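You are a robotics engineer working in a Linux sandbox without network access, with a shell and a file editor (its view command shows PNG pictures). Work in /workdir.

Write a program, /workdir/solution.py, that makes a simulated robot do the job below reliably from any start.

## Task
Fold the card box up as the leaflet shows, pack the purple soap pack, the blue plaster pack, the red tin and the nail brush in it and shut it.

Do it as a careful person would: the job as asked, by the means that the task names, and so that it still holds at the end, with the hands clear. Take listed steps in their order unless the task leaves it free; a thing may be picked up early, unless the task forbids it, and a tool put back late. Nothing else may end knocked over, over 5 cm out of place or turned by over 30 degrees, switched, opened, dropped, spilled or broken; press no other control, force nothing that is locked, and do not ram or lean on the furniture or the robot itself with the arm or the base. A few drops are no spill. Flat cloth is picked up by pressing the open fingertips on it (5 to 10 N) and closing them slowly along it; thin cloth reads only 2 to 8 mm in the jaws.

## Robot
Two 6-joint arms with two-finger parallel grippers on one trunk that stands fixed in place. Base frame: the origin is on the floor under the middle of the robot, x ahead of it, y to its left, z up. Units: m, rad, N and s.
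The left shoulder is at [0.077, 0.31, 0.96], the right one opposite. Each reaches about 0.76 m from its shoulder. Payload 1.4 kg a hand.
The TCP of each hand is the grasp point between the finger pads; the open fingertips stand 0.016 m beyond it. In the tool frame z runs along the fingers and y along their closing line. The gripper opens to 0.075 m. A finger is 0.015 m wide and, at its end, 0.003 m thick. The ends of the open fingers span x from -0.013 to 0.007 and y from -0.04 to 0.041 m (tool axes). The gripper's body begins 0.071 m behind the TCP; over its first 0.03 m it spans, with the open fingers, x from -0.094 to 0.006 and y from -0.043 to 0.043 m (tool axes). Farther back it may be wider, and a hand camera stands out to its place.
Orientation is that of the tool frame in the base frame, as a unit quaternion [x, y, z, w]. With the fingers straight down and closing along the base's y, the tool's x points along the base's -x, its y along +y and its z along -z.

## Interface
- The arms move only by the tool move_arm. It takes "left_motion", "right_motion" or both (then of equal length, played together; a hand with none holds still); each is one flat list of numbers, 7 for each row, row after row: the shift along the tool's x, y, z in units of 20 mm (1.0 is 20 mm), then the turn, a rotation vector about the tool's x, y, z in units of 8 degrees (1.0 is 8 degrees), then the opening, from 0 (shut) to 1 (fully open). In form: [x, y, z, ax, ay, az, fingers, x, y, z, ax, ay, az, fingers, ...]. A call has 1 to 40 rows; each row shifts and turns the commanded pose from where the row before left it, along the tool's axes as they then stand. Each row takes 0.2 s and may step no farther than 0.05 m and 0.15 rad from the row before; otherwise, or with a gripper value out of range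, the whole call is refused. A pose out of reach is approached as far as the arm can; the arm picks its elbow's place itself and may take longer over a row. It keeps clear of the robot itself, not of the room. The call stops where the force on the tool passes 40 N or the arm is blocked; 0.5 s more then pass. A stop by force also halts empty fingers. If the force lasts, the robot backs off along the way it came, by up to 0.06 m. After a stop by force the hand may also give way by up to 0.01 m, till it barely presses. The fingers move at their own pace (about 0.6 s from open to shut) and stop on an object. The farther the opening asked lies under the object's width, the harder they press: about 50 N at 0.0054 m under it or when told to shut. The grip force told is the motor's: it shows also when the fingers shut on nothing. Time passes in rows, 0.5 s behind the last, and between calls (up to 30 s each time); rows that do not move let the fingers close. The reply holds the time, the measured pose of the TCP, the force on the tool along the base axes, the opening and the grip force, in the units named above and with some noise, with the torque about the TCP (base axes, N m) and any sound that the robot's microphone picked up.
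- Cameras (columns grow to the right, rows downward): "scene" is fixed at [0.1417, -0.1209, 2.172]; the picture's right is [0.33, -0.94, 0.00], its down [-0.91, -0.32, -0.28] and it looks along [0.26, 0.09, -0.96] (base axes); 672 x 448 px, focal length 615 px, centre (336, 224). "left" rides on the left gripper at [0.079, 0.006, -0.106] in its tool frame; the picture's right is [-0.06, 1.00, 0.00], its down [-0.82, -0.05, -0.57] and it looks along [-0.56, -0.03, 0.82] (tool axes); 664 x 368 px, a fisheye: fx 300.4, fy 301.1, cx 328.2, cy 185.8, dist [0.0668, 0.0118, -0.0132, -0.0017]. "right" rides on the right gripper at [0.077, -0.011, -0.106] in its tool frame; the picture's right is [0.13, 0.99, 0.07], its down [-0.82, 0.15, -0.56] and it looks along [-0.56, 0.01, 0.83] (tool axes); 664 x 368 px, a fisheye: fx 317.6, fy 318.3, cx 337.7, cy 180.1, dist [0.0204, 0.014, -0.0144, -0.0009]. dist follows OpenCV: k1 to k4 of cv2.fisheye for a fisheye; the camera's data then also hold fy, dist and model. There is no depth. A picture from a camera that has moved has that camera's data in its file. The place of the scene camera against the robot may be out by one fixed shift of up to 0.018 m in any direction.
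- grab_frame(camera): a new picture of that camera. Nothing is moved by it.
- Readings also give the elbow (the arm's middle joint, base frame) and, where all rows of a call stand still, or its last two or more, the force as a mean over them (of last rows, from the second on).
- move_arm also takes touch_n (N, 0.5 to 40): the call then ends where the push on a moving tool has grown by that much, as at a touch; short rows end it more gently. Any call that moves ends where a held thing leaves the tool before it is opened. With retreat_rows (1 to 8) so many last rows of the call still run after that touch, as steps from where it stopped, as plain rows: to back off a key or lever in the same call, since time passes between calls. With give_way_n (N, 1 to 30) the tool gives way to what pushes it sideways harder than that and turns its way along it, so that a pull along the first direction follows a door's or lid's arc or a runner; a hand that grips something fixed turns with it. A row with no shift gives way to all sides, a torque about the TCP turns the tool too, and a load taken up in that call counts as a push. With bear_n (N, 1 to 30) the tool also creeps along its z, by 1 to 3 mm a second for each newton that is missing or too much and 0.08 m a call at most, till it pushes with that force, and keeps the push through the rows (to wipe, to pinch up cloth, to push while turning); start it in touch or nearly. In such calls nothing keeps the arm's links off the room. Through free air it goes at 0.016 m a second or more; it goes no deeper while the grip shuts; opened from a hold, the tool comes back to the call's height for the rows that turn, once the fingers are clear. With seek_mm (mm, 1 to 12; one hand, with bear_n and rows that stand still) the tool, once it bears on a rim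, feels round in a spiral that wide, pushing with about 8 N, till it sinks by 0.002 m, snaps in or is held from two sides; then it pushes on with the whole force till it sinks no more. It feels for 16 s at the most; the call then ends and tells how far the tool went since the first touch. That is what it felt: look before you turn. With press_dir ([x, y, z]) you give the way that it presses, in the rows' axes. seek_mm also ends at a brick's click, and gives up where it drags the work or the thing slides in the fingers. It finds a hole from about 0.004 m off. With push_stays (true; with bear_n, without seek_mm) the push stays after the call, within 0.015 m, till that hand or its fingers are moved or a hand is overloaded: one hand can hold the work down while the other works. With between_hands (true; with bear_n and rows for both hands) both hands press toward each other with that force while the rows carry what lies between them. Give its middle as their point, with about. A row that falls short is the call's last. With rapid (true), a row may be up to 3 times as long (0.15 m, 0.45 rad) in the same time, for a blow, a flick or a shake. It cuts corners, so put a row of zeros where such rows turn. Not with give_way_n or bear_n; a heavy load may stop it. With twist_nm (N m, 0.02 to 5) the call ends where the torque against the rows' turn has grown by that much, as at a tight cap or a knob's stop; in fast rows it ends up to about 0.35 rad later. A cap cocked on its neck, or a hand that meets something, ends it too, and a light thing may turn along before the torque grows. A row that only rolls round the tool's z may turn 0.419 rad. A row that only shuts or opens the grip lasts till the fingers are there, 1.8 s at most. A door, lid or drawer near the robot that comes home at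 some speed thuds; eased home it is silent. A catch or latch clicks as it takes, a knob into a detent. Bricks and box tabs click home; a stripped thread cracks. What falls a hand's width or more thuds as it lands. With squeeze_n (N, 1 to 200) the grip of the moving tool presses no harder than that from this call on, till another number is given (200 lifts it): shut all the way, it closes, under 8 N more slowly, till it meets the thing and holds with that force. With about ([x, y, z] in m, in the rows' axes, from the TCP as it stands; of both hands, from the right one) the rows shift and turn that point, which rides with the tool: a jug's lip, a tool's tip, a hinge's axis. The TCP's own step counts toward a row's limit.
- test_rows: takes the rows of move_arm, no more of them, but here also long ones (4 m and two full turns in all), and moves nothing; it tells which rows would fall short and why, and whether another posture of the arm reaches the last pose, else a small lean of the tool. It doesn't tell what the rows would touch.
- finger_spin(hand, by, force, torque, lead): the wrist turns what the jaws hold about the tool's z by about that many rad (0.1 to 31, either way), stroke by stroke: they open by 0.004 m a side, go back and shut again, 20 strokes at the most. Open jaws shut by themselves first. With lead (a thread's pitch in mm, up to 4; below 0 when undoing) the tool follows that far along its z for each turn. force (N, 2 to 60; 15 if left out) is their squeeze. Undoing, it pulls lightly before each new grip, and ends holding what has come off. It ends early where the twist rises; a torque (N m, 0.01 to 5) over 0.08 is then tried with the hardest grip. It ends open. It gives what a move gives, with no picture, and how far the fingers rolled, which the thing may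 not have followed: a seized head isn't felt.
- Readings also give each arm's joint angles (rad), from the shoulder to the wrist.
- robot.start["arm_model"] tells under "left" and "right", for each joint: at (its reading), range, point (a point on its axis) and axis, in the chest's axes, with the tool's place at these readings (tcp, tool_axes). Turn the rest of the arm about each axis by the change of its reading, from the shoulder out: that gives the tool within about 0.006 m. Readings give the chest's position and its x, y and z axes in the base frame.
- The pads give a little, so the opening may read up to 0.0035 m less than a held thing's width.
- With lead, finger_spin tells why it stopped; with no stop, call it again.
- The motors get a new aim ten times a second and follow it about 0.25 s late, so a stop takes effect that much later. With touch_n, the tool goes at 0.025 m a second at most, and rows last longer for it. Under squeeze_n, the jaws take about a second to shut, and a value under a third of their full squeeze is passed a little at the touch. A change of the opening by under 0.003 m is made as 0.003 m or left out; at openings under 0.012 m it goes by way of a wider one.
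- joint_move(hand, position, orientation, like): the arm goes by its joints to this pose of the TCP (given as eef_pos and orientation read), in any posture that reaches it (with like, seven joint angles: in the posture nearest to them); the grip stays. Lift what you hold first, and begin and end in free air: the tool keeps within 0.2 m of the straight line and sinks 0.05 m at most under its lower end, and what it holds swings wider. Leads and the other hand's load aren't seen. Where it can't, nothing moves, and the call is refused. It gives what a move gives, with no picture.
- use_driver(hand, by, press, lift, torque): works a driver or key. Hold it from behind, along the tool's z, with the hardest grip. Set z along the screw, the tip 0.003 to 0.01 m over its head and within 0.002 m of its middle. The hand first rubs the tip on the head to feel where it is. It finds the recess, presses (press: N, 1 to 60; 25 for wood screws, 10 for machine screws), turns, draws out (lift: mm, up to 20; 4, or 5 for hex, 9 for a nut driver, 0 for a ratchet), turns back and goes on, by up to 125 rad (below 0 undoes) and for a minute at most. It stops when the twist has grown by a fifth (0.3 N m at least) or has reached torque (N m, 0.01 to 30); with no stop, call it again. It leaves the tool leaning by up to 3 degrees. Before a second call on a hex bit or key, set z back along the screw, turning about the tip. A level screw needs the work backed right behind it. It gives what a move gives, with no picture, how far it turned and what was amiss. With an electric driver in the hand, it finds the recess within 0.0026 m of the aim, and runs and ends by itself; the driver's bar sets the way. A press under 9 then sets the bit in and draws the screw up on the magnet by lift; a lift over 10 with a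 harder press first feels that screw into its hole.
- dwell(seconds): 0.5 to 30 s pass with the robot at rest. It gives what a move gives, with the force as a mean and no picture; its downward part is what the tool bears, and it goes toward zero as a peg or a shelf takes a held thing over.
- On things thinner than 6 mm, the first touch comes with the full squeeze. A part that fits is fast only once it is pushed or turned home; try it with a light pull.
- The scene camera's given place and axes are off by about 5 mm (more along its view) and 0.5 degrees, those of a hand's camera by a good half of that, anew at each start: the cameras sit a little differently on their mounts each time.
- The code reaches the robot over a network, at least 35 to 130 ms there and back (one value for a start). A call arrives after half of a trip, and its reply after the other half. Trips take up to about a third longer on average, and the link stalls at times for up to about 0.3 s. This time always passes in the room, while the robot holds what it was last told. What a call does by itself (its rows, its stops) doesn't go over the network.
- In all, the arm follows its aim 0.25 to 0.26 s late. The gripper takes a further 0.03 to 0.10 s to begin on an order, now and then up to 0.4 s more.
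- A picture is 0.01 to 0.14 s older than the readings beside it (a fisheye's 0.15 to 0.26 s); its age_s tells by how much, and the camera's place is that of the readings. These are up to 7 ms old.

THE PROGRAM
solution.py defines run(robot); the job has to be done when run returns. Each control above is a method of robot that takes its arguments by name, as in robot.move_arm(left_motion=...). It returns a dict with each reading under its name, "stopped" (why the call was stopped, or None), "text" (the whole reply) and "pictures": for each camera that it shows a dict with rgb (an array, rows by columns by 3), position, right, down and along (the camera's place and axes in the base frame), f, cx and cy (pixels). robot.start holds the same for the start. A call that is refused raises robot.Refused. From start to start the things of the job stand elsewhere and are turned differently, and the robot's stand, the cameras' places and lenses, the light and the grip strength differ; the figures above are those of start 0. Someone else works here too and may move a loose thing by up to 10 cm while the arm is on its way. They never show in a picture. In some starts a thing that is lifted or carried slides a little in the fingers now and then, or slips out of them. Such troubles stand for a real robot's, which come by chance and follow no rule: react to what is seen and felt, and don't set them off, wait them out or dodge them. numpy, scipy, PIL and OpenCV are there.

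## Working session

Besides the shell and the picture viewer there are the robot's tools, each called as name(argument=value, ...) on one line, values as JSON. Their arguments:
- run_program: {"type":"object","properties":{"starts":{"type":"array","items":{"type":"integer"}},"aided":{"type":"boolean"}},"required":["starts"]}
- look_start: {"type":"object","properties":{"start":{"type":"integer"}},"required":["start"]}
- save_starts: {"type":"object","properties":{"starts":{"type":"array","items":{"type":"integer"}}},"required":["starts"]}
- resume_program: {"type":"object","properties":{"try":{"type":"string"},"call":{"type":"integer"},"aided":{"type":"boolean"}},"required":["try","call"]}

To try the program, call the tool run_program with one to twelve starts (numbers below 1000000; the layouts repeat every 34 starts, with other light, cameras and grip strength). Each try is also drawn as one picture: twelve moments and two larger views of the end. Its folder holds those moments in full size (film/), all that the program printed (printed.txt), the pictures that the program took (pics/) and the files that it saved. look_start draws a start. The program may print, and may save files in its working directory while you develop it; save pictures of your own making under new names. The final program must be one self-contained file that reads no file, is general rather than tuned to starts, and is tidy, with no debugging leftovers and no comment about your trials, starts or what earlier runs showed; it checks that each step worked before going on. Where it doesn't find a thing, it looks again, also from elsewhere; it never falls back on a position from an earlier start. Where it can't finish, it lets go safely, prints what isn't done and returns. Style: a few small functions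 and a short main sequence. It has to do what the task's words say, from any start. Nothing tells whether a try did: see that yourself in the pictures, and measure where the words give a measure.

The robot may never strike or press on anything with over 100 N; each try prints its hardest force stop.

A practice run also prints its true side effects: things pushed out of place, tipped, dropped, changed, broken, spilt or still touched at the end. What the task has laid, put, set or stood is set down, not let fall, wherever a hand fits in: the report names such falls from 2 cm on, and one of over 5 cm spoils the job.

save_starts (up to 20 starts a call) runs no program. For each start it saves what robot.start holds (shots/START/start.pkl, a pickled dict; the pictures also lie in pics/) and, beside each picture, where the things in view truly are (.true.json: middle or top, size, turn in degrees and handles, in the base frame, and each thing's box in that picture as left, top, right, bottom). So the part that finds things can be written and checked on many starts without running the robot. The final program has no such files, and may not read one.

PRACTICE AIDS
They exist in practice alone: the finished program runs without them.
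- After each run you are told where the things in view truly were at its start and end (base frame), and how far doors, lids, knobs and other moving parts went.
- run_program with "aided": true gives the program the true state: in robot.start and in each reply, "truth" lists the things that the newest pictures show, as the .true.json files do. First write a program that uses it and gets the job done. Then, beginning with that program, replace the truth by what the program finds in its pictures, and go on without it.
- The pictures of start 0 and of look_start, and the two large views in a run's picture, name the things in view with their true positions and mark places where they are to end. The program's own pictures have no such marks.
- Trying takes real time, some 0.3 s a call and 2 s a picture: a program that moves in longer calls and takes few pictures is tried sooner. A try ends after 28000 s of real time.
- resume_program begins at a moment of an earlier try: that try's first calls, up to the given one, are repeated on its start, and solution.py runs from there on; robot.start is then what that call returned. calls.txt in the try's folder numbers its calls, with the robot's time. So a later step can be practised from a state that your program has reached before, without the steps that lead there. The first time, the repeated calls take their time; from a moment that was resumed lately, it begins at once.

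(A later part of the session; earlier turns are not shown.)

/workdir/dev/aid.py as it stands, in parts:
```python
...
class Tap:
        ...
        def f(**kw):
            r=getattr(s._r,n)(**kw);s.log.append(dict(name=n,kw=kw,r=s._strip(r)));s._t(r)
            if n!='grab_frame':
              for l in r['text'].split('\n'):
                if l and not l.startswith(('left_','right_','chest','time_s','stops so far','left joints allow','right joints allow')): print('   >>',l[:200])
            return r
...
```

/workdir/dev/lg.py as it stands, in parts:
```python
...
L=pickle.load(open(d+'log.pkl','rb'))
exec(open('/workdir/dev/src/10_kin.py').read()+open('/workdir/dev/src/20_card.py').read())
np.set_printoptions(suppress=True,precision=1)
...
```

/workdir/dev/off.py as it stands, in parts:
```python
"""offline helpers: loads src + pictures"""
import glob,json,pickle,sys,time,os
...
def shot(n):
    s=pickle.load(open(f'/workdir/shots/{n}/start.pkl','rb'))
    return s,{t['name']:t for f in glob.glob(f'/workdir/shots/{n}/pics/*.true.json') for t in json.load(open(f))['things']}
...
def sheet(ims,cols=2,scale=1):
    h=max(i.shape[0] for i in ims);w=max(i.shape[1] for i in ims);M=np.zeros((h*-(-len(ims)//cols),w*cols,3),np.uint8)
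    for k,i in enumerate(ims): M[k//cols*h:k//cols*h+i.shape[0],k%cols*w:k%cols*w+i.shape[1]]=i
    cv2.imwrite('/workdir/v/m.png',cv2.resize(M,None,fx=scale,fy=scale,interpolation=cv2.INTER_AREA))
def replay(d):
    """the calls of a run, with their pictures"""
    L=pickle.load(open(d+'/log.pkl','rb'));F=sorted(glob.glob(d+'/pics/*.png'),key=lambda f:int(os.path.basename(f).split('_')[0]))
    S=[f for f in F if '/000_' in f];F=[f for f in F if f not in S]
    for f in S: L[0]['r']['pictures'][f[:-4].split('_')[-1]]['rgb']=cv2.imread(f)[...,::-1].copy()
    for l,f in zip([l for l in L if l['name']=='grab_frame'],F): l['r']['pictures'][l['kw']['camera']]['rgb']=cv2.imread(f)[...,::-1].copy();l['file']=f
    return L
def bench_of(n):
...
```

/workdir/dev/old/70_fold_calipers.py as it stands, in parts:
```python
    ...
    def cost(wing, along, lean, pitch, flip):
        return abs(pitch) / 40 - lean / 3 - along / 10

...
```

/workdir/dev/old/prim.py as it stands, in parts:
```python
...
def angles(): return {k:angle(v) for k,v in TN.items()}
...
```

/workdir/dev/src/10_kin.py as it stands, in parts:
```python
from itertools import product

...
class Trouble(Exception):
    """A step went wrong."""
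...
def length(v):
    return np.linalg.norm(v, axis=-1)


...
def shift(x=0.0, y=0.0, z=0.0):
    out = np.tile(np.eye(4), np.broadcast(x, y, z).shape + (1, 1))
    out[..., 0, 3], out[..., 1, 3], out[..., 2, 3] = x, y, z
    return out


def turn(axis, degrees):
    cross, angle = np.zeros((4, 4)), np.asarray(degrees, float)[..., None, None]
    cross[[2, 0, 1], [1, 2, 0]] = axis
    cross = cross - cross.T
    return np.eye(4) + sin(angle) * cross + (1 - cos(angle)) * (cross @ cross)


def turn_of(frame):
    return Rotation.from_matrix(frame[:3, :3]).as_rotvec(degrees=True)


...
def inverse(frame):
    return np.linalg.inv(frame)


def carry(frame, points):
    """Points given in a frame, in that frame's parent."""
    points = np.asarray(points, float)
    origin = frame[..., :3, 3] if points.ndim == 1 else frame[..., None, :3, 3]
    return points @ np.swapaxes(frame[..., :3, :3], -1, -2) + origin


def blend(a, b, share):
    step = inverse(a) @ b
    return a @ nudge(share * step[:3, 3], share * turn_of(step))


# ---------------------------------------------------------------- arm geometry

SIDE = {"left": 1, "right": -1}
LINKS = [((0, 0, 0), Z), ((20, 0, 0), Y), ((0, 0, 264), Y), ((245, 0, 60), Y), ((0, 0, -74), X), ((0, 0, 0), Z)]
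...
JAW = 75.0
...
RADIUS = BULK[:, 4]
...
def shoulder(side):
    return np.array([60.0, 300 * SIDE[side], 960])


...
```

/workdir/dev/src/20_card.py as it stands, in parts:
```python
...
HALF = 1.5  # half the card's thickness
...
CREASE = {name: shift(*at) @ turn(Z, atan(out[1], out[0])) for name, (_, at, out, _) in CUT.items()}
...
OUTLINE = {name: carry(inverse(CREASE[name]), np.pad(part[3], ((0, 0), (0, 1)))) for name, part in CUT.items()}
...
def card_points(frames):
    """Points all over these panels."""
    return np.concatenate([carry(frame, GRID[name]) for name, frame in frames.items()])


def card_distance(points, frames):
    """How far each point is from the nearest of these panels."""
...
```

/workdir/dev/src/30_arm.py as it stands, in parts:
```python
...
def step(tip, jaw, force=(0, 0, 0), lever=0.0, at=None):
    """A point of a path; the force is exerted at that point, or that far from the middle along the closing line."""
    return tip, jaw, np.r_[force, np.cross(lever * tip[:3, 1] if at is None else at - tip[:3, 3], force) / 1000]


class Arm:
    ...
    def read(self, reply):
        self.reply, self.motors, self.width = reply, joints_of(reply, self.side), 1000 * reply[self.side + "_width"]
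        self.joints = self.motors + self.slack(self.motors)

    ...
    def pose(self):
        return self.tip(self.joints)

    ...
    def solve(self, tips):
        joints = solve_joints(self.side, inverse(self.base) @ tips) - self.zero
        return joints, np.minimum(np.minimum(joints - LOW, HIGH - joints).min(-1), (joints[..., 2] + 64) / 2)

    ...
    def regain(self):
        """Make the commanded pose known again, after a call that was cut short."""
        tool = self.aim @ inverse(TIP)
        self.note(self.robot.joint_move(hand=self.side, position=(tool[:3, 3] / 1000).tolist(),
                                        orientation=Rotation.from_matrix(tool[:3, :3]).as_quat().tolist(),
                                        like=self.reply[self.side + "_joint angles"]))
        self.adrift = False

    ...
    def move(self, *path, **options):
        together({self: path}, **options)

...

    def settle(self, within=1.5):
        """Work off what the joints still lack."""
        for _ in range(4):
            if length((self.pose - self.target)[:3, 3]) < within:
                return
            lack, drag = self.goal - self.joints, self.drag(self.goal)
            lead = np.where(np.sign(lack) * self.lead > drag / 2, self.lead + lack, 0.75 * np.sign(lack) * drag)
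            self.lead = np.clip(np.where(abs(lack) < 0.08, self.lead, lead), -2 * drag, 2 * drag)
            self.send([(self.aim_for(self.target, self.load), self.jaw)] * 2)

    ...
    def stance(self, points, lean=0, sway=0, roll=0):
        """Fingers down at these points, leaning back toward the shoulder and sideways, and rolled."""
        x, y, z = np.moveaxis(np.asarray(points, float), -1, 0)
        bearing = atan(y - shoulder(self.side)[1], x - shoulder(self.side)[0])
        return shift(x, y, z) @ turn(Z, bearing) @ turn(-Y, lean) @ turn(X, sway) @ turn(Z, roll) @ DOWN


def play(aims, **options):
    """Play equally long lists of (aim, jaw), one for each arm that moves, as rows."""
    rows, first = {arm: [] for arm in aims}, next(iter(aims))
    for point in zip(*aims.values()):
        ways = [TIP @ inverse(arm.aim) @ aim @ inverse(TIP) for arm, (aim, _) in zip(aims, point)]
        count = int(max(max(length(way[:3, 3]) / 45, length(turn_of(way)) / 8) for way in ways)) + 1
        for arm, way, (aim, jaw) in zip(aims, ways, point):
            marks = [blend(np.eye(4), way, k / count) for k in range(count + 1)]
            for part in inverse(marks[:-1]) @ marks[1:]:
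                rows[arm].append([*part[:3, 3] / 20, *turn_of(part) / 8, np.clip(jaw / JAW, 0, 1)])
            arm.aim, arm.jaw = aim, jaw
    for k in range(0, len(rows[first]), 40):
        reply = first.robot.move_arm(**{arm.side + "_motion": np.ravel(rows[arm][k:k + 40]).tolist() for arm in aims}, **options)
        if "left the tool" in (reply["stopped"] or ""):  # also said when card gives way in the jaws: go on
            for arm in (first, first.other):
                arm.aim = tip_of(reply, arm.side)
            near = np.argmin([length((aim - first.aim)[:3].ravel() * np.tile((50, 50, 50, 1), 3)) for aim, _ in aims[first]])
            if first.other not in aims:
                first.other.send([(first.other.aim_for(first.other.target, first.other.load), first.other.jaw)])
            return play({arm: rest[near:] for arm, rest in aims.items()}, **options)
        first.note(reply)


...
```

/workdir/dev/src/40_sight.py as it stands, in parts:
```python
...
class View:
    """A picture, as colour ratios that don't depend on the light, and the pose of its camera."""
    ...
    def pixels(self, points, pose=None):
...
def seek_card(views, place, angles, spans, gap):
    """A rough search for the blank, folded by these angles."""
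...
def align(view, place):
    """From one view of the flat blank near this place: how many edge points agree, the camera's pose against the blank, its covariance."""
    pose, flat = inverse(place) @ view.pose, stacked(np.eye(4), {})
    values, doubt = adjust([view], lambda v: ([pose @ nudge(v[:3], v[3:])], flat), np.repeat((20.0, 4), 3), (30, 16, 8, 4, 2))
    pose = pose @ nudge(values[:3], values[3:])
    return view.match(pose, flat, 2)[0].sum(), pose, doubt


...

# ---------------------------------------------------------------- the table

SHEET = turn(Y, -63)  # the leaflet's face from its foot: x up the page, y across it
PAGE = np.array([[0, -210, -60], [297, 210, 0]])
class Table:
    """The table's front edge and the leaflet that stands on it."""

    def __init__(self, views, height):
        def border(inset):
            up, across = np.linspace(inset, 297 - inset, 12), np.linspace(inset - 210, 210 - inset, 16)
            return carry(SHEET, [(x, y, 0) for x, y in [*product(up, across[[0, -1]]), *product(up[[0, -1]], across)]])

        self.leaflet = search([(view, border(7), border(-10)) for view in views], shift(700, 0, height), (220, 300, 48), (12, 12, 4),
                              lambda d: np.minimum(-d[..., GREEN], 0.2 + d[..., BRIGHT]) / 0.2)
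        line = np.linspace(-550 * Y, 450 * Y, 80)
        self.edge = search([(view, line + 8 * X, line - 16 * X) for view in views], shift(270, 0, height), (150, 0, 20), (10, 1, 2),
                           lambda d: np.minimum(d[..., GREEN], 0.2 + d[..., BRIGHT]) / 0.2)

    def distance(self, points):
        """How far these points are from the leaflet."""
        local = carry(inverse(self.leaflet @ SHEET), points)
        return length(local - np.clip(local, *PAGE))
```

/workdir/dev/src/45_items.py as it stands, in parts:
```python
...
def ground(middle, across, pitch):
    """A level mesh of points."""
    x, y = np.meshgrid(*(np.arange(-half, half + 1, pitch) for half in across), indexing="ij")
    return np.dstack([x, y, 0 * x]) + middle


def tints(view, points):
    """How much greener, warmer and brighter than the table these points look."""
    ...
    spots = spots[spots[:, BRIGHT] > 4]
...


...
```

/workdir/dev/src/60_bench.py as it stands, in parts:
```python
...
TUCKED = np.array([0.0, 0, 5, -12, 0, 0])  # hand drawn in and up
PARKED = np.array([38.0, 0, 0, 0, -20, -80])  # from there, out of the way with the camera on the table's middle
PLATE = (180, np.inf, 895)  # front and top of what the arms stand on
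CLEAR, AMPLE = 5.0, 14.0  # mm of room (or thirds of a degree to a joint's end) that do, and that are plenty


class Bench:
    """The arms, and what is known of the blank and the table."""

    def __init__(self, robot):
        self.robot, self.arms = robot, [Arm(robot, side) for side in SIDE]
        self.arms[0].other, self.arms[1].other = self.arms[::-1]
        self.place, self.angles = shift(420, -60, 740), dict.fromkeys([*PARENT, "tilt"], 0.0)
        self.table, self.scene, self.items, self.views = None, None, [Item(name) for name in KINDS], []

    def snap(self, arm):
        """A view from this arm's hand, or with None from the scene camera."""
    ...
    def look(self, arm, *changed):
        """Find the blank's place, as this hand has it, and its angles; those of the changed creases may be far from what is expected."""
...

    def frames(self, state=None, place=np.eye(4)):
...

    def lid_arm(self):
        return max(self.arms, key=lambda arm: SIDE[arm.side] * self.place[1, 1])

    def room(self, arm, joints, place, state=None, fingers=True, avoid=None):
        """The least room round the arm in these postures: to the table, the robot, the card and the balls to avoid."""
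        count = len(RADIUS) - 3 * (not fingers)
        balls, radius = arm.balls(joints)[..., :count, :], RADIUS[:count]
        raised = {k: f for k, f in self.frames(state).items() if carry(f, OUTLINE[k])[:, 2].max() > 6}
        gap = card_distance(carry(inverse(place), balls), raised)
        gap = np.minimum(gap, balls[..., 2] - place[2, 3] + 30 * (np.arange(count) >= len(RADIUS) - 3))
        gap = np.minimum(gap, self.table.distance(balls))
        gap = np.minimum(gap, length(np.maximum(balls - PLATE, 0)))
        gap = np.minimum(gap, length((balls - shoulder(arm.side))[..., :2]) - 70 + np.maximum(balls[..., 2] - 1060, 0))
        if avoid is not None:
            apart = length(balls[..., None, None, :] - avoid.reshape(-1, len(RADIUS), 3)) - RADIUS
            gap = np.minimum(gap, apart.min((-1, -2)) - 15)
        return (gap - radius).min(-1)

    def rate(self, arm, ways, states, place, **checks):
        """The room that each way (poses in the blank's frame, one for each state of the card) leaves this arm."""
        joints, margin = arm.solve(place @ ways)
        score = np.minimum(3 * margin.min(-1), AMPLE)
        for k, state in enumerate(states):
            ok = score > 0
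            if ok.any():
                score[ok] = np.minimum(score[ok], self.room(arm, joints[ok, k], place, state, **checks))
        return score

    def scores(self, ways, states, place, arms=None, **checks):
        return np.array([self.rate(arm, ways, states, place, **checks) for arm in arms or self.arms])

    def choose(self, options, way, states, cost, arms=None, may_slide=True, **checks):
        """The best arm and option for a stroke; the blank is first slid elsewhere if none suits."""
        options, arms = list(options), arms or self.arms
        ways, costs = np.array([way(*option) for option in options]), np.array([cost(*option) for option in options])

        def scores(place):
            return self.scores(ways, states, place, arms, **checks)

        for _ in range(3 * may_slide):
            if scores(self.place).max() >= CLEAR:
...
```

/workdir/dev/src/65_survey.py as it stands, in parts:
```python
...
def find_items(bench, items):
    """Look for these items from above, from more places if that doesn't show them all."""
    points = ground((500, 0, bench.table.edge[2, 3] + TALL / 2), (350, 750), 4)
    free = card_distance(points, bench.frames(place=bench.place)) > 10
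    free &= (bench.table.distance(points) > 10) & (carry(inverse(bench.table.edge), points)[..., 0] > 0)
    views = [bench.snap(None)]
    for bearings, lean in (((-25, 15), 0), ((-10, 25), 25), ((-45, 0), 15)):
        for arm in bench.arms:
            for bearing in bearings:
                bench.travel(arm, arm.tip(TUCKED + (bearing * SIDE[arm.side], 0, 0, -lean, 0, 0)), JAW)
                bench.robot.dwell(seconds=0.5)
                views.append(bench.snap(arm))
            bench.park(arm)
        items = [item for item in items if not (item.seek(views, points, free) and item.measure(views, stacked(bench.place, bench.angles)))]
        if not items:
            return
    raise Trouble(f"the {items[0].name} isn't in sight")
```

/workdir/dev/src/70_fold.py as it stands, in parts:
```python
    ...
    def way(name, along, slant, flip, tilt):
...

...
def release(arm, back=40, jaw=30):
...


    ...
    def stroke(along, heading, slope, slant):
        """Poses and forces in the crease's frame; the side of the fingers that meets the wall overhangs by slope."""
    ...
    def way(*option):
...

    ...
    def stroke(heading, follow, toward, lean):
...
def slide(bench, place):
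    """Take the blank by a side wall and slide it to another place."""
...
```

```bash
cd /workdir; tail -12 runs/051*/solution.py; tr -s ' ' < runs/051_*/printed.txt | cut -c1-110 | grep -v '^ *$' | tail -n +35 | grep -v 'CHOSE hold'; echo; tail -5 runs/062*/solution.py; tr -s ' ' < runs/062_*/printed.txt | cut -c1-130 | grep -v '^ *$' | head -70; grep -A22 '^def curl' runs/060*/solution.py
```

```text
        import traceback;print('\n'.join(l[:110] for l in traceback.format_exc().split('\n') if 'File' in l or 'Error' in l or 'Refused' in l or 'Trouble:' in l)[-600:])
    finally:
        if TAP.truth: print('END',state(True))
        pickle.dump(TAP.log,open('log.pkl','wb'));print(' '*3000)
TRY=('050',90)
DRY={SIDES[0]:78,SIDES[1]:81}
def main(robot):
    b=aided(robot,TRY[1])
    flatten(b,SIDES[0],162,30);print('==',state(True))
    flatten(b,SIDES[1],162,30);print('==',state(True))
    for e in EARS[::-1]: fold_ear(b,e,150);print('==',state(True))
    for e in SIDES: flatten(b,e,100);print('==',state(True))
CHOSE fold_ear right (30, 0, 0, 0)
fold_ear #148 box=453,-85/-13 |r 124,-106,22 e-5,2,-5 F0,-1,2 w0.0
fold_ear #149 box=447,-78/-10 rs=81 rfe=148 |r 80,-46,30 e9,-3,1 F0,1,0 w0.0
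fold_ear #150 rfe=76 |r 61,-100,77 e-2,1,-3 F0,-1,2 w0.0
== #154 box=447,-78/-10 rs=81 rbe=-12 rfe=76 ls=71 lbe=-1 lfe=84
CHOSE fold_ear right (0, 0.6, 0, 0)
fold_ear #160 lfe=83 |r -137,111,16 e-3,-4,-4 F0,0,1 w0.0
fold_ear #161 bw=-1 l=1 lbe=164 |r -89,43,32 e-8,-4,-4 F0,0,1 w0.0
fold_ear #162 l=0 ls=70 lbe=85 |r -77,97,83 e-2,-1,-4 F0,0,3 w0.0
== #166 box=447,-78/-10 bw=-1 rs=81 rbe=-12 rfe=76 ls=70 lbe=85 lfe=83
CHOSE fold_ear left (0, 0, 135, 30)
fold_ear #171 bw=0 rbe=-8 |l 135,102,21 e-5,-2,-6 F0,1,1 w0.0
fold_ear #172 rs=75 rbe=152 |l 81,43,37 e6,1,2 F1,-1,-1 w0.0
fold_ear #173 rbe=79 |l 73,98,82 e-1,0,-4 F-1,0,1 w0.0
== #176 box=447,-78/-10 rs=75 rbe=79 rfe=76 ls=70 lbe=85 lfe=83
CHOSE flatten right (-25, -80, 40, 0)
flatten #182 box=450,-80/-10 |r 133,-25,29 e-5,0,-6 F1,0,0 w0.0
flatten #183 rs=92 |r 112,-27,35 e8,-2,-4 F-4,0,3 w0.0
flatten #184 rs=87 |r 133,-25,79 e-3,0,-7 F0,0,0 w0.0
== #188 box=450,-80/-10 rs=87 rbe=79 rfe=76 ls=70 lbe=85 lfe=83
CHOSE flatten left (-25, 0, 40, 0)
flatten #193 |l -147,26,30 e-5,1,-3 F1,0,4 w0.0
flatten #194 ls=92 |l -114,24,35 e-10,-1,-3 F2,1,1 w0.0
flatten #195 ls=81 |l -140,27,81 e0,2,-3 F0,0,1 w0.0
== #198 box=450,-80/-10 rs=87 rbe=79 rfe=76 ls=81 lbe=85 lfe=83
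END #198 box=450,-80/-10 rs=87 rbe=79 rfe=76 ls=81 lbe=85 lfe=83

TRY=('061',282)
DRY={SIDES[0]:87,SIDES[1]:81,'front':52,'rim':48,'inner':57}|dict(zip(EARS,(78,85,85,84)))
def main(robot):
    b=aided(robot,TRY[1])
    roll_front(b);print('==',state(True))
CHOSE roll_front right (0, 0, -1)
CHOSE hold left (0, 20, 0, 35)
roll_front #289 box=453,-79/-10 fw=52 wt=48 iw=57 rs=87 rbe=78 rfe=85 ls=81 lbe=85 lfe=84 |r -2,-135,37 e-2,-2,-2 F0,1,0 w49.6
roll_front #290 |r 0,-100,37 e0,-2,-2 F0,1,0 w55.5
roll_front #291 fw=62 wt=49 rs=86 rfe=86 lfe=89 |r -2,-80,36 e-2,-1,0 F0,1,-1 w55.5
roll_front #292 fw=73 rfe=87 ls=83 lfe=103 |r 0,-69,35 e0,1,2 F0,2,-3 w55.8
roll_front #293 fw=68 wt=50 iw=62 ls=86 lfe=98 |r -1,-76,36 e-1,-2,0 F0,0,-4 w55.8
roll_front #294 fw=71 wt=46 iw=72 rs=89 rfe=88 ls=90 lfe=97 |r 0,-76,36 e0,-4,4 F0,2,-8 w39.7
insist #295 iw=73 |r 0,-75,36 e0,-4,4 F0,2,-7 w39.4
 >> stopped in row 2 (right hand): the held thing left the tool; the commanded pose is now the measured one
insist #298 fw=72 wt=44 iw=77 rs=90 ls=91 lfe=93 |r -1,-75,35 e-1,-4,3 F0,3,-7 w36.9
roll_front #299 fw=76 wt=24 iw=100 rfe=90 ls=92 lfe=94 |r 0,-75,36 e0,-2,9 F-1,2,-12 w32.9
roll_front #300 fw=80 wt=11 iw=115 rfe=91 |r 0,-74,37 e0,1,13 F-1,2,-11 w30.1
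roll_front #301 fw=85 wt=9 iw=121 rs=89 rfe=89 |r -1,-71,36 e-1,5,14 F0,1,-7 w27.9
insist #302 fw=88 wt=35 iw=113 ls=89 lfe=89 |r -1,-74,34 e-1,2,12 F0,0,-4 w20.1
roll_front #303 box=453,-80/-10 fw=90 wt=60 iw=119 rfe=90 lfe=90 |r 0,-76,31 e0,2,11 F0,2,-3 w8.4
roll_front #304 fw=89 wt=58 iw=104 ls=87 |r 0,-73,31 e1,3,0 F0,2,0 w16.4
roll_front #305 wt=66 iw=106 ls=88 |r -1,-75,5 e-1,4,-3 F0,1,-3 w16.1
roll_front #307 fw=90 wt=70 iw=110 |r -1,-78,2 e0,-1,0 F0,0,-5 w9.3
CHOSE hold left (4, 35, -25, 70)
roll_front #312 box=453,-80/-10t1 wt=72 iw=108 bw=-1 |l -85,-77,52 e-5,0,-3 F0,0,-8 w2.5
roll_front #313 box=453,-80/-10t2 |l -86,-77,51 e-6,0,-4 F0,0,-12 w2.8
roll_front #314 wt=73 |l -87,-77,50 e-7,0,-5 F0,0,-15 w2.8
roll_front #315 wt=74 iw=107 |l -89,-76,48 e-9,1,-7 F0,0,-17 w3.1
roll_front #316 wt=77 iw=104 ls=89 |l -90,-76,47 e-10,1,-8 F0,1,-20 w3.4
roll_front #318 box=452,-80/-10t2 wt=78 iw=103 |r -1,-79,1 e1,-2,-1 F0,0,-4 w8.7
 >> heard: click, click
release #320 box=452,-80/-10 wt=84 iw=95 bw=0 |r -2,-85,38 e-1,-7,-4 F0,1,3 w29.8
== #323 box=431,-90/-21 fw=90 wt=84 iw=95 rs=89 rbe=78 rfe=90 ls=89 lbe=85 lfe=90
END #323 box=431,-90/-21 fw=90 wt=84 iw=95 rs=89 rbe=78 rfe=90 ls=89 lbe=85 lfe=90
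def curl(bench):
    """Crease the top of the front wall by twisting it, with that crease on the table."""
    rest = bench.angles["front"]

    def states(most):
        course = [(rest, 0, 0), (25, 45, 0), (12, 90, 0), (12, most, 0), (12, springs_to(most), 0), (rest - 12, springs_to(most), 0)]
        return [dict(zip(ROLL, angles)) for angles in course]

    def way(along, slant, flip, most):
        tips = [bench.frames(state)["inner"] @ clasp(along, slant, flip, -4) for state in states(most)]
        return tips + [tips[0] @ shift(z=-70)]

    options = product((-25, 0, 25), range(-40, 41, 10), (1, -1), (115, 125, 135, 145))
    arm, option = bench.choose(options, way, states(130), lambda *o: abs(o[1]) / 20 - o[3] / 5, may_slide=False, fingers=False)
    bench.travel(arm, bench.place @ way(*option)[-1], 36)
    bench.look(arm)
    tips = bench.place @ way(*option)
    arm.move(step(tips[0], 36), pace=12)
    arm.grip(0)
    at = carry(bench.place @ CREASE["front"], 0 * X)
    arm.move(step(tips[1], 0, -2 * Z, at=at), step(tips[2], 0, -3 * Z, at=at), pace=6)
    arm.move(step(tips[3], 0, -3 * Z, at=at), pace=6)
    bench.robot.dwell(seconds=20)
```

```bash
cd /workdir/dev; mkdir -p old/src2; cp src/*.py old/src2/
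python3 - <<'E'
s=open('src/60_bench.py').read()
i=s.index("    def lid_arm(self):")
s=s[:i]+'''    def lid_arm(self):
        return max(self.arms, key=lambda arm: SIDE[arm.side] * self.place[1, 1])

    def home(self):
        """Where most steps are easy: in the middle, with the lid turned a little toward the robot."""
        side = SIDE[self.lid_arm().side]
        return shift(420, -60 * side, self.place[2, 3]) @ turn(Z, 90 - 80 * side)

    def room(self, arm, joints, place, state=None, fingers=True, avoid=None):
        """The least room round the arm in these postures: to the table, the robot, the card and the balls to avoid."""
        count = len(RADIUS) - 3 * (not fingers)
        balls, radius = arm.balls(joints)[..., :count, :], RADIUS[:count]
        raised = {k: f for k, f in self.frames(state).items() if carry(f, OUTLINE[k])[:, 2].max() > 6}
        gaps = [card_distance(carry(inverse(place), balls), raised), self.table.distance(balls), SPAN - abs(balls[..., 1]),
                balls[..., 2] - place[2, 3] + 30 * (np.arange(count) >= len(RADIUS) - 3), length(np.maximum(balls - PLATE, 0)),
                length((balls - shoulder(arm.side))[..., :2]) - 70 + np.maximum(balls[..., 2] - 1060, 0)]
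        if avoid is not None:
            gaps.append((length(balls[..., None, None, :] - avoid.reshape(-1, len(RADIUS), 3)) - RADIUS).min((-1, -2)) - 15)
        return (np.min(gaps, axis=0) - radius).min(-1)

    def rate(self, arm, ways, states, place, **checks):
        """The room that each way (poses in the blank's frame, one for each state of the card) leaves this arm."""
        joints, margin = arm.solve(place @ ways)
        score = np.minimum(3 * margin.min(-1), AMPLE)
        for k, state in enumerate(states):
            ok = score > 0
            if ok.any():
                score[ok] = np.minimum(score[ok], self.room(arm, joints[ok, k], place, state, **checks))
        return score

    def find_pin(self, worker, way, spots, states, place):
        """A pose for the other hand on the first of these spots that leaves the worker its way, or None."""
        arm, avoid = worker.other, worker.balls(worker.solve(place @ way)[0])
        for spot in carry(place, [(*spot, HALF)[:3] for spot in spots]):
            if self.table.margin(spot) > 12:
                tips = inverse(place) @ arm.stance(spot, *STANCES.T)
                score = self.rate(arm, np.stack([tips] * len(states) + [shift(z=90) @ tips], axis=1), states, place, avoid=avoid)
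                if score.max() > 1.5 * CLEAR:
                    return tips[np.argmax(2 * score - length(STANCES / (20, 20, 100)))]
        return None

    def choose(self, options, way, states, cost, arms=None, may_slide=True, on=(0, 0, 0), spots=()):
        """The best plan for a stroke, with the points "on" over the table and the other hand pinning one of the spots, if any.
        Where nothing suits, the blank is first slid elsewhere."""
        options, arms = list(options), arms or self.arms
        ways, costs = np.array([way(*option) for option in options]), np.array([cost(*option) for option in options])

        def best(place):
            score = np.array([self.rate(arm, ways, states, place, fingers=False) for arm in arms])
            score = np.minimum(score, self.table.margin(carry(place, on)).min())
            order = np.argsort(costs - score + 10 * np.maximum(CLEAR - score, 0), axis=None)[:6]
            for a, k in zip(*np.unravel_index(order, score.shape)):
                if score[a, k] > 0:
                    pin = self.find_pin(arms[a], ways[k], spots, states, place) if spots else None
                    if not spots or pin is not None:
                        return Plan(score[a, k], arms[a], options[k], ways[k], pin)
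            return Plan(0, *[None] * 4)

        for _ in range(3 * may_slide):
            if best(self.place).score >= CLEAR:
                break
            slide(self, self.better_place(lambda place: best(place).score))
        plan = best(self.place)
        if not plan.score:
            raise Trouble("no hand gets there")
        return plan

    def better_place(self, score):
        """A place that the blank can be slid to, near home, with a good score."""
        dx, dy, yaw = np.array(list(product(range(-100, 101, 20), range(-180, 181, 30), range(-56, 57, 8)))).T
        places, card = shift(dx, dy) @ self.home() @ turn(Z, yaw), card_points(self.frames())[::3]
        remote = sum(weight * length(carry(places, card) - carry(at, card)).mean(-1) for weight, at in ((2, self.home()), (1, self.place)))
        best = CLEAR, None
        for place in places[np.argsort(remote)]:
            if self.table.takes(card, between(self.place, place)):
                best = max(best, (score(place), place), key=lambda pair: pair[0])
                if best[0] > AMPLE - 2:
                    break
        if best[1] is None:
            raise Trouble("no place on the table suits")
        return best[1]

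    def travel(self, arm, tip, jaw):
        """Go through free air, drawing the hand in as far as that takes."""
        start, end = arm.goal, arm.solve(tip)[0]
        best = None
        for tuck in (0, 0.2, 0.4, 0.7, 1):
            corners = [start, *(j + tuck * (TUCKED - j) * (0, 1, 1, 1, 1, 0) for j in (start, end)), end]
            path = np.concatenate([np.linspace(a, b, int(abs(b - a).max() / 5) + 2)[1:] for a, b in zip(corners, corners[1:])])
            room = self.room(arm, path, self.place, avoid=arm.other.balls(arm.other.joints))
            if best is None or room.min() > best[0] + 2:
                best = room.min(), path
            if room.min() >= min(25, room[0] - 1, room[-1] - 1):
                break
        arm.move(*(step(pose, jaw) for pose in arm.tip(best[1])), pace=45)

    def park(self, *arms):
        for arm in arms or self.arms:
            rest = TUCKED + PARKED * SIDE[arm.side]
            if abs(arm.goal - rest).max() > 8:
                self.travel(arm, arm.tip(rest), arm.jaw)
            if arm.adrift:
                arm.regain()

    def approach(self, arm, tip, jaw):
        """Bring a hand to this pose over the blank, and see from there that the blank is still in its place."""
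        place = self.place
        self.travel(arm, place @ tip, jaw)
        self.look(arm)
        if length(((self.place - place) @ tip)[:3, 3]) > 20:
            raise Trouble("the box has moved")

    def press(self, arm, pin, force):
        """Bring the shut fingers down to this pose on the blank, and press with this force."""
        card = card_points(self.frames())
        height = card[length(card[:, :2] - pin[:2, 3]) < 25, 2].max(initial=0) - pin[2, 3]
        self.approach(arm, shift(z=max(height + 30, 80)) @ pin, 2)
        tip = self.place @ pin
        arm.move(step(shift(z=12) @ tip, 2), pace=15)
        arm.move(step(tip, 2), step(tip, 2, self.place[:3, :3] @ force), pace=6)

    def begin(self, plan, jaw, force=-12 * Z):
        """Set the pinning hand, if any, and bring the working hand to the last pose of its way, which is where it starts from."""
        if plan.pin is None:
            self.park(plan.arm.other)
        else:
            self.park(plan.arm)
            self.press(plan.arm.other, plan.pin, force)
        self.approach(plan.arm, plan.way[-1], jaw)

    def end(self, plan, *changed):
        """Take both hands away and see what has come of a stroke."""
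        self.park(plan.arm)
        if plan.pin is not None:
            plan.arm.other.lift()
        self.park()
        self.look(plan.arm, *changed)

    def withdraw(self):
        """Let go and take both hands away, from wherever they are."""
        for arm in self.arms:
            if arm.pose[2, 3] < self.place[2, 3] + 250:
                with suppress(Trouble, self.robot.Refused):
                    arm.move(step(arm.pose, arm.jaw), step(arm.pose, min(arm.width + 20, JAW)), pace=8)
                    arm.move(step(shift(z=20) @ arm.target @ shift(z=-50), arm.jaw), pace=12)
        for arm in self.arms * 2:
            with suppress(Trouble, self.robot.Refused):
                self.park(arm)
'''
s=s.replace('''CLEAR, AMPLE =''','''SPAN = 620  # how far out to the sides the arms may go
STANCES = np.array(list(product((5, 20, 35, 50), (-25, 0, 25), (-105, -70, -35, 0, 35, 70, 105))))  # lean, sway and roll of a pinning hand
CLEAR, AMPLE =''').replace('''

class Bench:''','''Plan = namedtuple("Plan", "score arm option way pin")


class Bench:''',1)
open('src/60_bench.py','w').write(s)

s=open('src/10_kin.py').read()
s=s.replace("from itertools import product","from collections import namedtuple\nfrom contextlib import suppress\nfrom itertools import product")
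s=s.replace('''

# ---------------------------------------------------------------- arm geometry''','''

def between(a, b, count=5):
    return np.array([blend(a, b, share) for share in np.linspace(0, 1, count)])


# ---------------------------------------------------------------- arm geometry''')
open('src/10_kin.py','w').write(s)

s=open('src/30_arm.py').read()
s=s.replace('''    def settle(self''','''    def release(self, back=40, jaw=30):
        self.move(step(self.target, jaw), step(self.target @ shift(z=-back), jaw), pace=8)

    def lift(self, height=70):
        self.move(step(self.pose, self.jaw), step(shift(z=height) @ self.pose, self.jaw), pace=14)

    def settle(self''')
s=s.replace("            marks = [blend(np.eye(4), way, k / count) for k in range(count + 1)]\n","            marks = between(np.eye(4), way, count + 1)\n")
open('src/30_arm.py','w').write(s)

s=open('src/40_sight.py').read()
i=s.index("\n\n# ---------------------------------------------------------------- the table")
table=s[i:];open('src/40_sight.py','w').write(s[:i])
table=table.replace('''"""The table's front edge and the leaflet that stands on it."""''','''"""The table's front edge, its ends along that, and the leaflet that stands on it."""')
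table=table.replace('''
    def distance(self, points):''','''        self.find_ends(views)

    def find_ends(self, views):
        """How far to each side the table's colour is seen to go."""
        points = carry(self.edge, ground((140, 0, 0), (110, 700), 10))
        votes = sum(np.nan_to_num(np.sign(0.16 - np.hypot(*tints(view, points)[:2]))).sum(0) for view in views)
        self.ends = [10 * np.argmax(np.cumsum(votes[70::way])) for way in (1, -1)]

    def margin(self, points):
        """How far these points are within the table's rim."""
        x, y, _ = np.moveaxis(carry(inverse(self.edge), points), -1, 0)
        return np.min([x, self.ends[0] - y, self.ends[1] + y], axis=0)

    def takes(self, card, places):
        """Whether the blank, with these points, can be slid through these places: well on the table, clear of leaflet and robot."""
        gaps = self.distance(carry(places, card)).min(-1)
        clear = gaps[-1] > 25 and gaps.min() > min(gaps[0] - 2, 15) and carry(places[-1], card)[:, 0].min() > PLATE[0] - 10
        return clear and self.margin(carry(places[-1], [0 * Y, 80 * Y])).min() > 45

    def distance(self, points):''')
open('src/47_table.py','w').write(table)
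s=open('src/65_survey.py').read()
s=s.replace("        items = [item for item in items if not (","        bench.table.find_ends(views)\n        items = [item for item in items if not (")
open('src/65_survey.py','w').write(s)
E
cat > t6.py <<'E'
from off import *
for n in range(34):
    s,T=shot(n);b=bench_of(n);V=[View(p) for p in s['pictures'].values()];b.table.find_ends(V)
    print(n,*b.table.ends,int(min(b.table.margin(i.place[:3,3]) for i in b.items if i.place is not None)),end=' | ')
for d in sorted(glob.glob('/workdir/runs/07[01]*')):
    L=replay(d);n=int(d.split('start')[1])%34;b=bench_of(n);V=[View(p) for l in L for p in l['r'].get('pictures',{}).values() if 'rgb' in p];b.table.find_ends(V);print(n,b.table.ends)
E
OMP_NUM_THREADS=1 python3 t6.py
```

```text
  File "<stdin>", line 210
    def distance(self, points):''')
                               ^
SyntaxError: unterminated triple-quoted string literal (detected at line 214)
Traceback (most recent call last):
  File "/workdir/dev/t6.py", line 3, in <module>
    s,T=shot(n);b=bench_of(n);V=[View(p) for p in s['pictures'].values()];b.table.find_ends(V)
                                                                          ^^^^^^^^^^^^^^^^^
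AttributeError: 'Table' object has no attribute 'find_ends'
```

```bash
ls -t /tmp/bash_jobs.*/ | head -3; d=$(ls -dt /tmp/bash_jobs.*/*/ | head -3); for x in $d; do ls $x; done; grep -rl "def find_pin" /tmp 2>/dev/null | head
```

```text
e0b09b12c7e9
pid
stderr
stdout
waiter
```

```bash
cd /workdir/dev; cat > rep.py <<'E'
def rep(f,*pairs):
    import glob;f=glob.glob(f'/workdir/dev/src/{f}*.py')[0] if f[0].isdigit() else f'/workdir/dev/{f}';s=open(f).read()
    for a,b in zip(pairs[::2],pairs[1::2]):
        if s.count(a)!=1: print('!!',s.count(a),'x',a[:70])
        s=s.replace(a,b)
    open(f,'w').write(s)
E
sed -i '/^    def lid_arm(self):/,$d' src/60_bench.py; cat >> src/60_bench.py <<'E'
    def lid_arm(self):
        return max(self.arms, key=lambda arm: SIDE[arm.side] * self.place[1, 1])

    def home(self):
        """Where most steps are easy: in the middle, with the lid turned a little toward the robot."""
        side = SIDE[self.lid_arm().side]
        return shift(420, -60 * side, self.place[2, 3]) @ turn(Z, 90 - 80 * side)

    def room(self, arm, joints, place, state=None, fingers=True, avoid=None):
        """The least room round the arm in these postures: to the table, the robot, the card and the balls to avoid."""
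        count = len(RADIUS) - 3 * (not fingers)
        balls, radius = arm.balls(joints)[..., :count, :], RADIUS[:count]
        raised = {k: f for k, f in self.frames(state).items() if carry(f, OUTLINE[k])[:, 2].max() > 6}
        gaps = [card_distance(carry(inverse(place), balls), raised), self.table.distance(balls), SPAN - abs(balls[..., 1]),
                balls[..., 2] - place[2, 3] + 30 * (np.arange(count) >= len(RADIUS) - 3), length(np.maximum(balls - PLATE, 0)),
                length((balls - shoulder(arm.side))[..., :2]) - 70 + np.maximum(balls[..., 2] - 1060, 0)]
        if avoid is not None:
            gaps.append((length(balls[..., None, None, :] - avoid.reshape(-1, len(RADIUS), 3)) - RADIUS).min((-1, -2)) - 15)
        return (np.min(gaps, axis=0) - radius).min(-1)

    def rate(self, arm, ways, states, place, **checks):
        """The room that each way (poses in the blank's frame, one for each state of the card) leaves this arm."""
        joints, margin = arm.solve(place @ ways)
        score = np.minimum(3 * margin.min(-1), AMPLE)
        for k, state in enumerate(states):
            ok = score > 0
            if ok.any():
                score[ok] = np.minimum(score[ok], self.room(arm, joints[ok, k], place, state, **checks))
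        return score

    def find_pin(self, worker, way, spots, states, place):
        """A pose for the other hand on the first of these spots that leaves the worker its way, or None."""
        arm, avoid = worker.other, worker.balls(worker.solve(place @ way)[0])
        for spot in carry(place, [(*spot, HALF)[:3] for spot in spots]):
            if self.table.margin(spot) > 12:
                tips = inverse(place) @ arm.stance(spot, *STANCES.T)
                score = self.rate(arm, np.stack([tips] * len(states) + [shift(z=90) @ tips], axis=1), states, place, avoid=avoid)
                if score.max() > 1.5 * CLEAR:
                    return tips[np.argmax(2 * score - length(STANCES / (20, 20, 100)))]
        return None

    def choose(self, options, way, states, cost, arms=None, may_slide=True, on=(0, 0, 0), spots=()):
        """The best plan for a stroke, with the points "on" over the table and the other hand pinning one of the spots, if any.
        Where nothing suits, the blank is first slid elsewhere."""
        options, arms = list(options), arms or self.arms
        ways, costs = np.array([way(*option) for option in options]), np.array([cost(*option) for option in options])

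        def best(place):
            score = np.array([self.rate(arm, ways, states, place, fingers=False) for arm in arms])
            score = np.minimum(score, self.table.margin(carry(place, on)).min())
            order = np.argsort(costs - score + 10 * np.maximum(CLEAR - score, 0), axis=None)[:6]
            for a, k in zip(*np.unravel_index(order, score.shape)):
                if score[a, k] > 0:
                    pin = self.find_pin(arms[a], ways[k], spots, states, place) if spots else None
                    if not spots or pin is not None:
                        return Plan(score[a, k], arms[a], options[k], ways[k], pin)
            return Plan(0, *[None] * 4)

        for _ in range(3 * may_slide):
            if best(self.place).score >= CLEAR:
                break
            slide(self, self.better_place(lambda place: best(place).score))
        plan = best(self.place)
        if not plan.score:
            raise Trouble("no hand gets there")
        return plan

    def better_place(self, score):
        """A place that the blank can be slid to, near home, with a good score."""
        dx, dy, yaw = np.array(list(product(range(-100, 101, 20), range(-180, 181, 30), range(-56, 57, 8)))).T
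        places, card = shift(dx, dy) @ self.home() @ turn(Z, yaw), card_points(self.frames())[::3]
        remote = sum(weight * length(carry(places, card) - carry(at, card)).mean(-1) for weight, at in ((2, self.home()), (1, self.place)))
        best = CLEAR, None
        for place in places[np.argsort(remote)]:
            if self.table.takes(card, between(self.place, place)):
                best = max(best, (score(place), place), key=lambda pair: pair[0])
                if best[0] > AMPLE - 2:
                    break
        if best[1] is None:
            raise Trouble("no place on the table suits")
        return best[1]

    def travel(self, arm, tip, jaw):
        """Go through free air, drawing the hand in as far as that takes."""
        start, end = arm.goal, arm.solve(tip)[0]
        best = None
        for tuck in (0, 0.2, 0.4, 0.7, 1):
            corners = [start, *(j + tuck * (TUCKED - j) * (0, 1, 1, 1, 1, 0) for j in (start, end)), end]
            path = np.concatenate([np.linspace(a, b, int(abs(b - a).max() / 5) + 2)[1:] for a, b in zip(corners, corners[1:])])
            room = self.room(arm, path, self.place, avoid=arm.other.balls(arm.other.joints))
            if best is None or room.min() > best[0] + 2:
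                best = room.min(), path
            if room.min() >= min(25, room[0] - 1, room[-1] - 1):
                break
        arm.move(*(step(pose, jaw) for pose in arm.tip(best[1])), pace=45)

    def park(self, *arms):
        for arm in arms or self.arms:
            rest = TUCKED + PARKED * SIDE[arm.side]
            if abs(arm.goal - rest).max() > 8:
                self.travel(arm, arm.tip(rest), arm.jaw)
            if arm.adrift:
                arm.regain()

    def approach(self, arm, tip, jaw):
        """Bring a hand to this pose over the blank, and see from there that the blank is still in its place."""
        place = self.place
        self.travel(arm, place @ tip, jaw)
        self.look(arm)
        if length(((self.place - place) @ tip)[:3, 3]) > 20:
            raise Trouble("the box has moved")

    def press(self, arm, pin, force):
        """Bring the shut fingers down to this pose on the blank, and press with this force."""
        card = card_points(self.frames())
        height = card[length(card[:, :2] - pin[:2, 3]) < 25, 2].max(initial=0) - pin[2, 3]
        self.approach(arm, shift(z=max(height + 30, 80)) @ pin, 2)
        tip = self.place @ pin
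        arm.move(step(shift(z=12) @ tip, 2), pace=15)
        arm.move(step(tip, 2), step(tip, 2, self.place[:3, :3] @ force), pace=6)

    def begin(self, plan, jaw, force=-12 * Z):
        """Set the pinning hand, if any, and bring the working hand to the last pose of its way, which is where it starts from."""
        if plan.pin is None:
            self.park(plan.arm.other)
        else:
            self.park(plan.arm)
            self.press(plan.arm.other, plan.pin, force)
            self.angles["tilt"] = self.angles["back"] * (plan.pin[1, 3] > CREASE["back"][1, 3])
        self.approach(plan.arm, plan.way[-1], jaw)

    def end(self, plan, *changed):
        """Take both hands away and see what has come of a stroke."""
        self.park(plan.arm)
        if plan.pin is not None:
            plan.arm.other.lift()
        self.park()
        self.look(plan.arm, *changed)

    def withdraw(self):
        """Let go and take both hands away, from wherever they are."""
        for arm in self.arms:
            if arm.pose[2, 3] < self.place[2, 3] + 250:
                with suppress(Trouble, self.robot.Refused):
                    arm.move(step(arm.pose, arm.jaw), step(arm.pose, min(arm.width + 20, JAW)), pace=8)
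                    arm.move(step(shift(z=20) @ arm.target @ shift(z=-50), arm.jaw), pace=12)
        for arm in self.arms * 2:
            with suppress(Trouble, self.robot.Refused):
                self.park(arm)
E
cat > /tmp/ed.py <<'E'
from rep import rep
rep('60','CLEAR, AMPLE =','''SPAN = 620  # how far out to the sides the arms may go
STANCES = np.array(list(product((5, 20, 35, 50), (-25, 0, 25), range(-105, 106, 35))))  # lean, sway and roll of a pinning hand
CLEAR, AMPLE =''','\n\nclass Bench:','Plan = namedtuple("Plan", "score arm option way pin")\n\n\nclass Bench:')
rep('10',"from itertools import product","from collections import namedtuple\nfrom contextlib import suppress\nfrom itertools import product",
"share * turn_of(step))\n",'''share * turn_of(step))


def between(a, b, count=5):
    return np.array([blend(a, b, share) for share in np.linspace(0, 1, count)])
''')
rep('30',"    def settle(self",'''    def release(self, back=40, jaw=30):
        self.move(step(self.target, jaw), step(self.target @ shift(z=-back), jaw), pace=8)

    def lift(self, height=70):
        self.move(step(self.pose, self.jaw), step(shift(z=height) @ self.pose, self.jaw), pace=14)

    def settle(self''',"[blend(np.eye(4), way, k / count) for k in range(count + 1)]","between(np.eye(4), way, count + 1)")
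s=open('src/40_sight.py').read()
i=s.index("\n\n# ---------------------------------------------------------------- the table")
open('src/40_sight.py','w').write(s[:i]);open('src/47_table.py','w').write(s[i:])
rep('47',"front edge and the","front edge, its ends along that, and the","\n    def distance(self, points):",'''        self.find_ends(views)

    def find_ends(self, views):
        """How far to each side the table's colour is seen to go."""
        points = carry(self.edge, ground((140, 0, 0), (110, 700), 10))
        votes = sum(np.nan_to_num(np.sign(0.16 - np.hypot(*tints(view, points)[:2]))).sum(0) for view in views)
        self.ends = [400 + 10 * np.argmax(np.cumsum(votes[70 + 40 * way::way])) for way in (1, -1)]

    def margin(self, points):
        """How far these points are within the table's rim."""
        x, y, _ = np.moveaxis(carry(inverse(self.edge), points), -1, 0)
        return np.min([x, self.ends[0] - y, self.ends[1] + y], axis=0)

    def takes(self, card, places):
        """Whether the blank, with these points, can be slid through these places: well on the table, clear of leaflet and robot."""
        gaps = self.distance(carry(places, card)).min(-1)
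        clear = gaps[-1] > 25 and gaps.min() > min(gaps[0] - 2, 15) and carry(places[-1], card)[:, 0].min() > PLATE[0] - 10
        return clear and self.margin(carry(places[-1], [0 * Y, 80 * Y])).min() > 45

    def distance(self, points):''')
rep('65',"        items = [item for item in items if not (","        bench.table.find_ends(views)\n        items = [item for item in items if not (")
E
PYTHONPATH=. python3 /tmp/ed.py; OMP_NUM_THREADS=1 python3 t6.py
```

```text
0 680 620 73 | 1 700 700 43 | 2 670 620 47 | 3 700 700 76 | 4 580 670 47 | 5 700 600 88 | 6 520 700 212 | 7 700 700 146 | 8 570 700 81 | 9 540 700 84 | 10 700 690 151 | 11 700 580 90 | 12 560 630 58 | 13 700 700 177 | 14 630 580 111 | 15 600 590 44 | 16 610 640 151 | 17 540 410 -167 | 18 590 700 114 | 19 670 620 139 | 20 590 700 85 | 21 510 700 160 | 22 700 660 98 | 23 580 680 110 | 24 560 700 97 | 25 700 660 103 | 26 540 700 61 | 27 700 450 91 | 28 590 680 62 | 29 520 700 136 | 30 700 650 62 | 31 620 670 116 | 32 570 660 62 | 33 700 540 78 | 3 [np.int64(510), np.int64(700)]
5 [np.int64(440), np.int64(400)]
10 [np.int64(480), np.int64(600)]
8 [np.int64(530), np.int64(700)]
24 [np.int64(580), np.int64(700)]
```

```bash
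cd /workdir/dev; cat > /tmp/ed.py <<'E'
from rep import rep
s=open('src/47_table.py').read();i=s.index('        """How far to each side');j=s.index('\n    def margin')
rep('47',s[i:j],'''        """How far the table goes to each side: to where its green stops."""
        points = carry(self.edge, ground((200, 0, 0), (180, 750), 10))
        self.ends = []
        for way in (1, -1):
            off = np.array([np.hypot(*tints(view, points)[:2])[:, 75::way] for view in views])
            stops = ((off[..., :-2] < 0.16) & (off[..., 2:] > off[..., :-2] + 0.07)).sum((0, 1))
            share = (stops + 3) / ((off[..., :-2] < 0.16).sum((0, 1)) + 6)
            self.ends.append(400 + 10 * np.argmax(np.append(share[40:] > 0.45, True)))
''')
E
PYTHONPATH=. python3 /tmp/ed.py; cat > t6.py <<'E'
from off import *
ims=[]
for n in range(34):
    s,T=shot(n);b=bench_of(n);V=[View(p) for p in s['pictures'].values()]
    for v in V:
        c,pose,_=align(v,seek_card([v],b.place,{},(60,60,12),20))
        if c>60: v.pose=b.place@pose
    b.table.find_ends(V);pickle.dump(b.table.ends,open(f'/workdir/shots/{n}/ends.pkl','wb'))
    P=carry(b.table.edge,ground((200,0,0),(220,800),5))[::-1,::-1]
    im=np.vstack([cv2.remap(v.lens['rgb'][...,::-1].copy(),v.pixels(P).astype(np.float32),None,1) for v in V if 'dist' not in v.lens or v.pose[1,3]>0])
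    for y in (b.table.ends[0],-b.table.ends[1]): im[::3,(800-y)//5]=(0,0,255)
    cv2.putText(im,f'{n} {b.table.ends[0]} {b.table.ends[1]}',(100,14),0,.5,(255,255,255));ims.append(im)
sheet(ims,6)
E
OMP_NUM_THREADS=1 python3 t6.py
```

```text
(no output)
```

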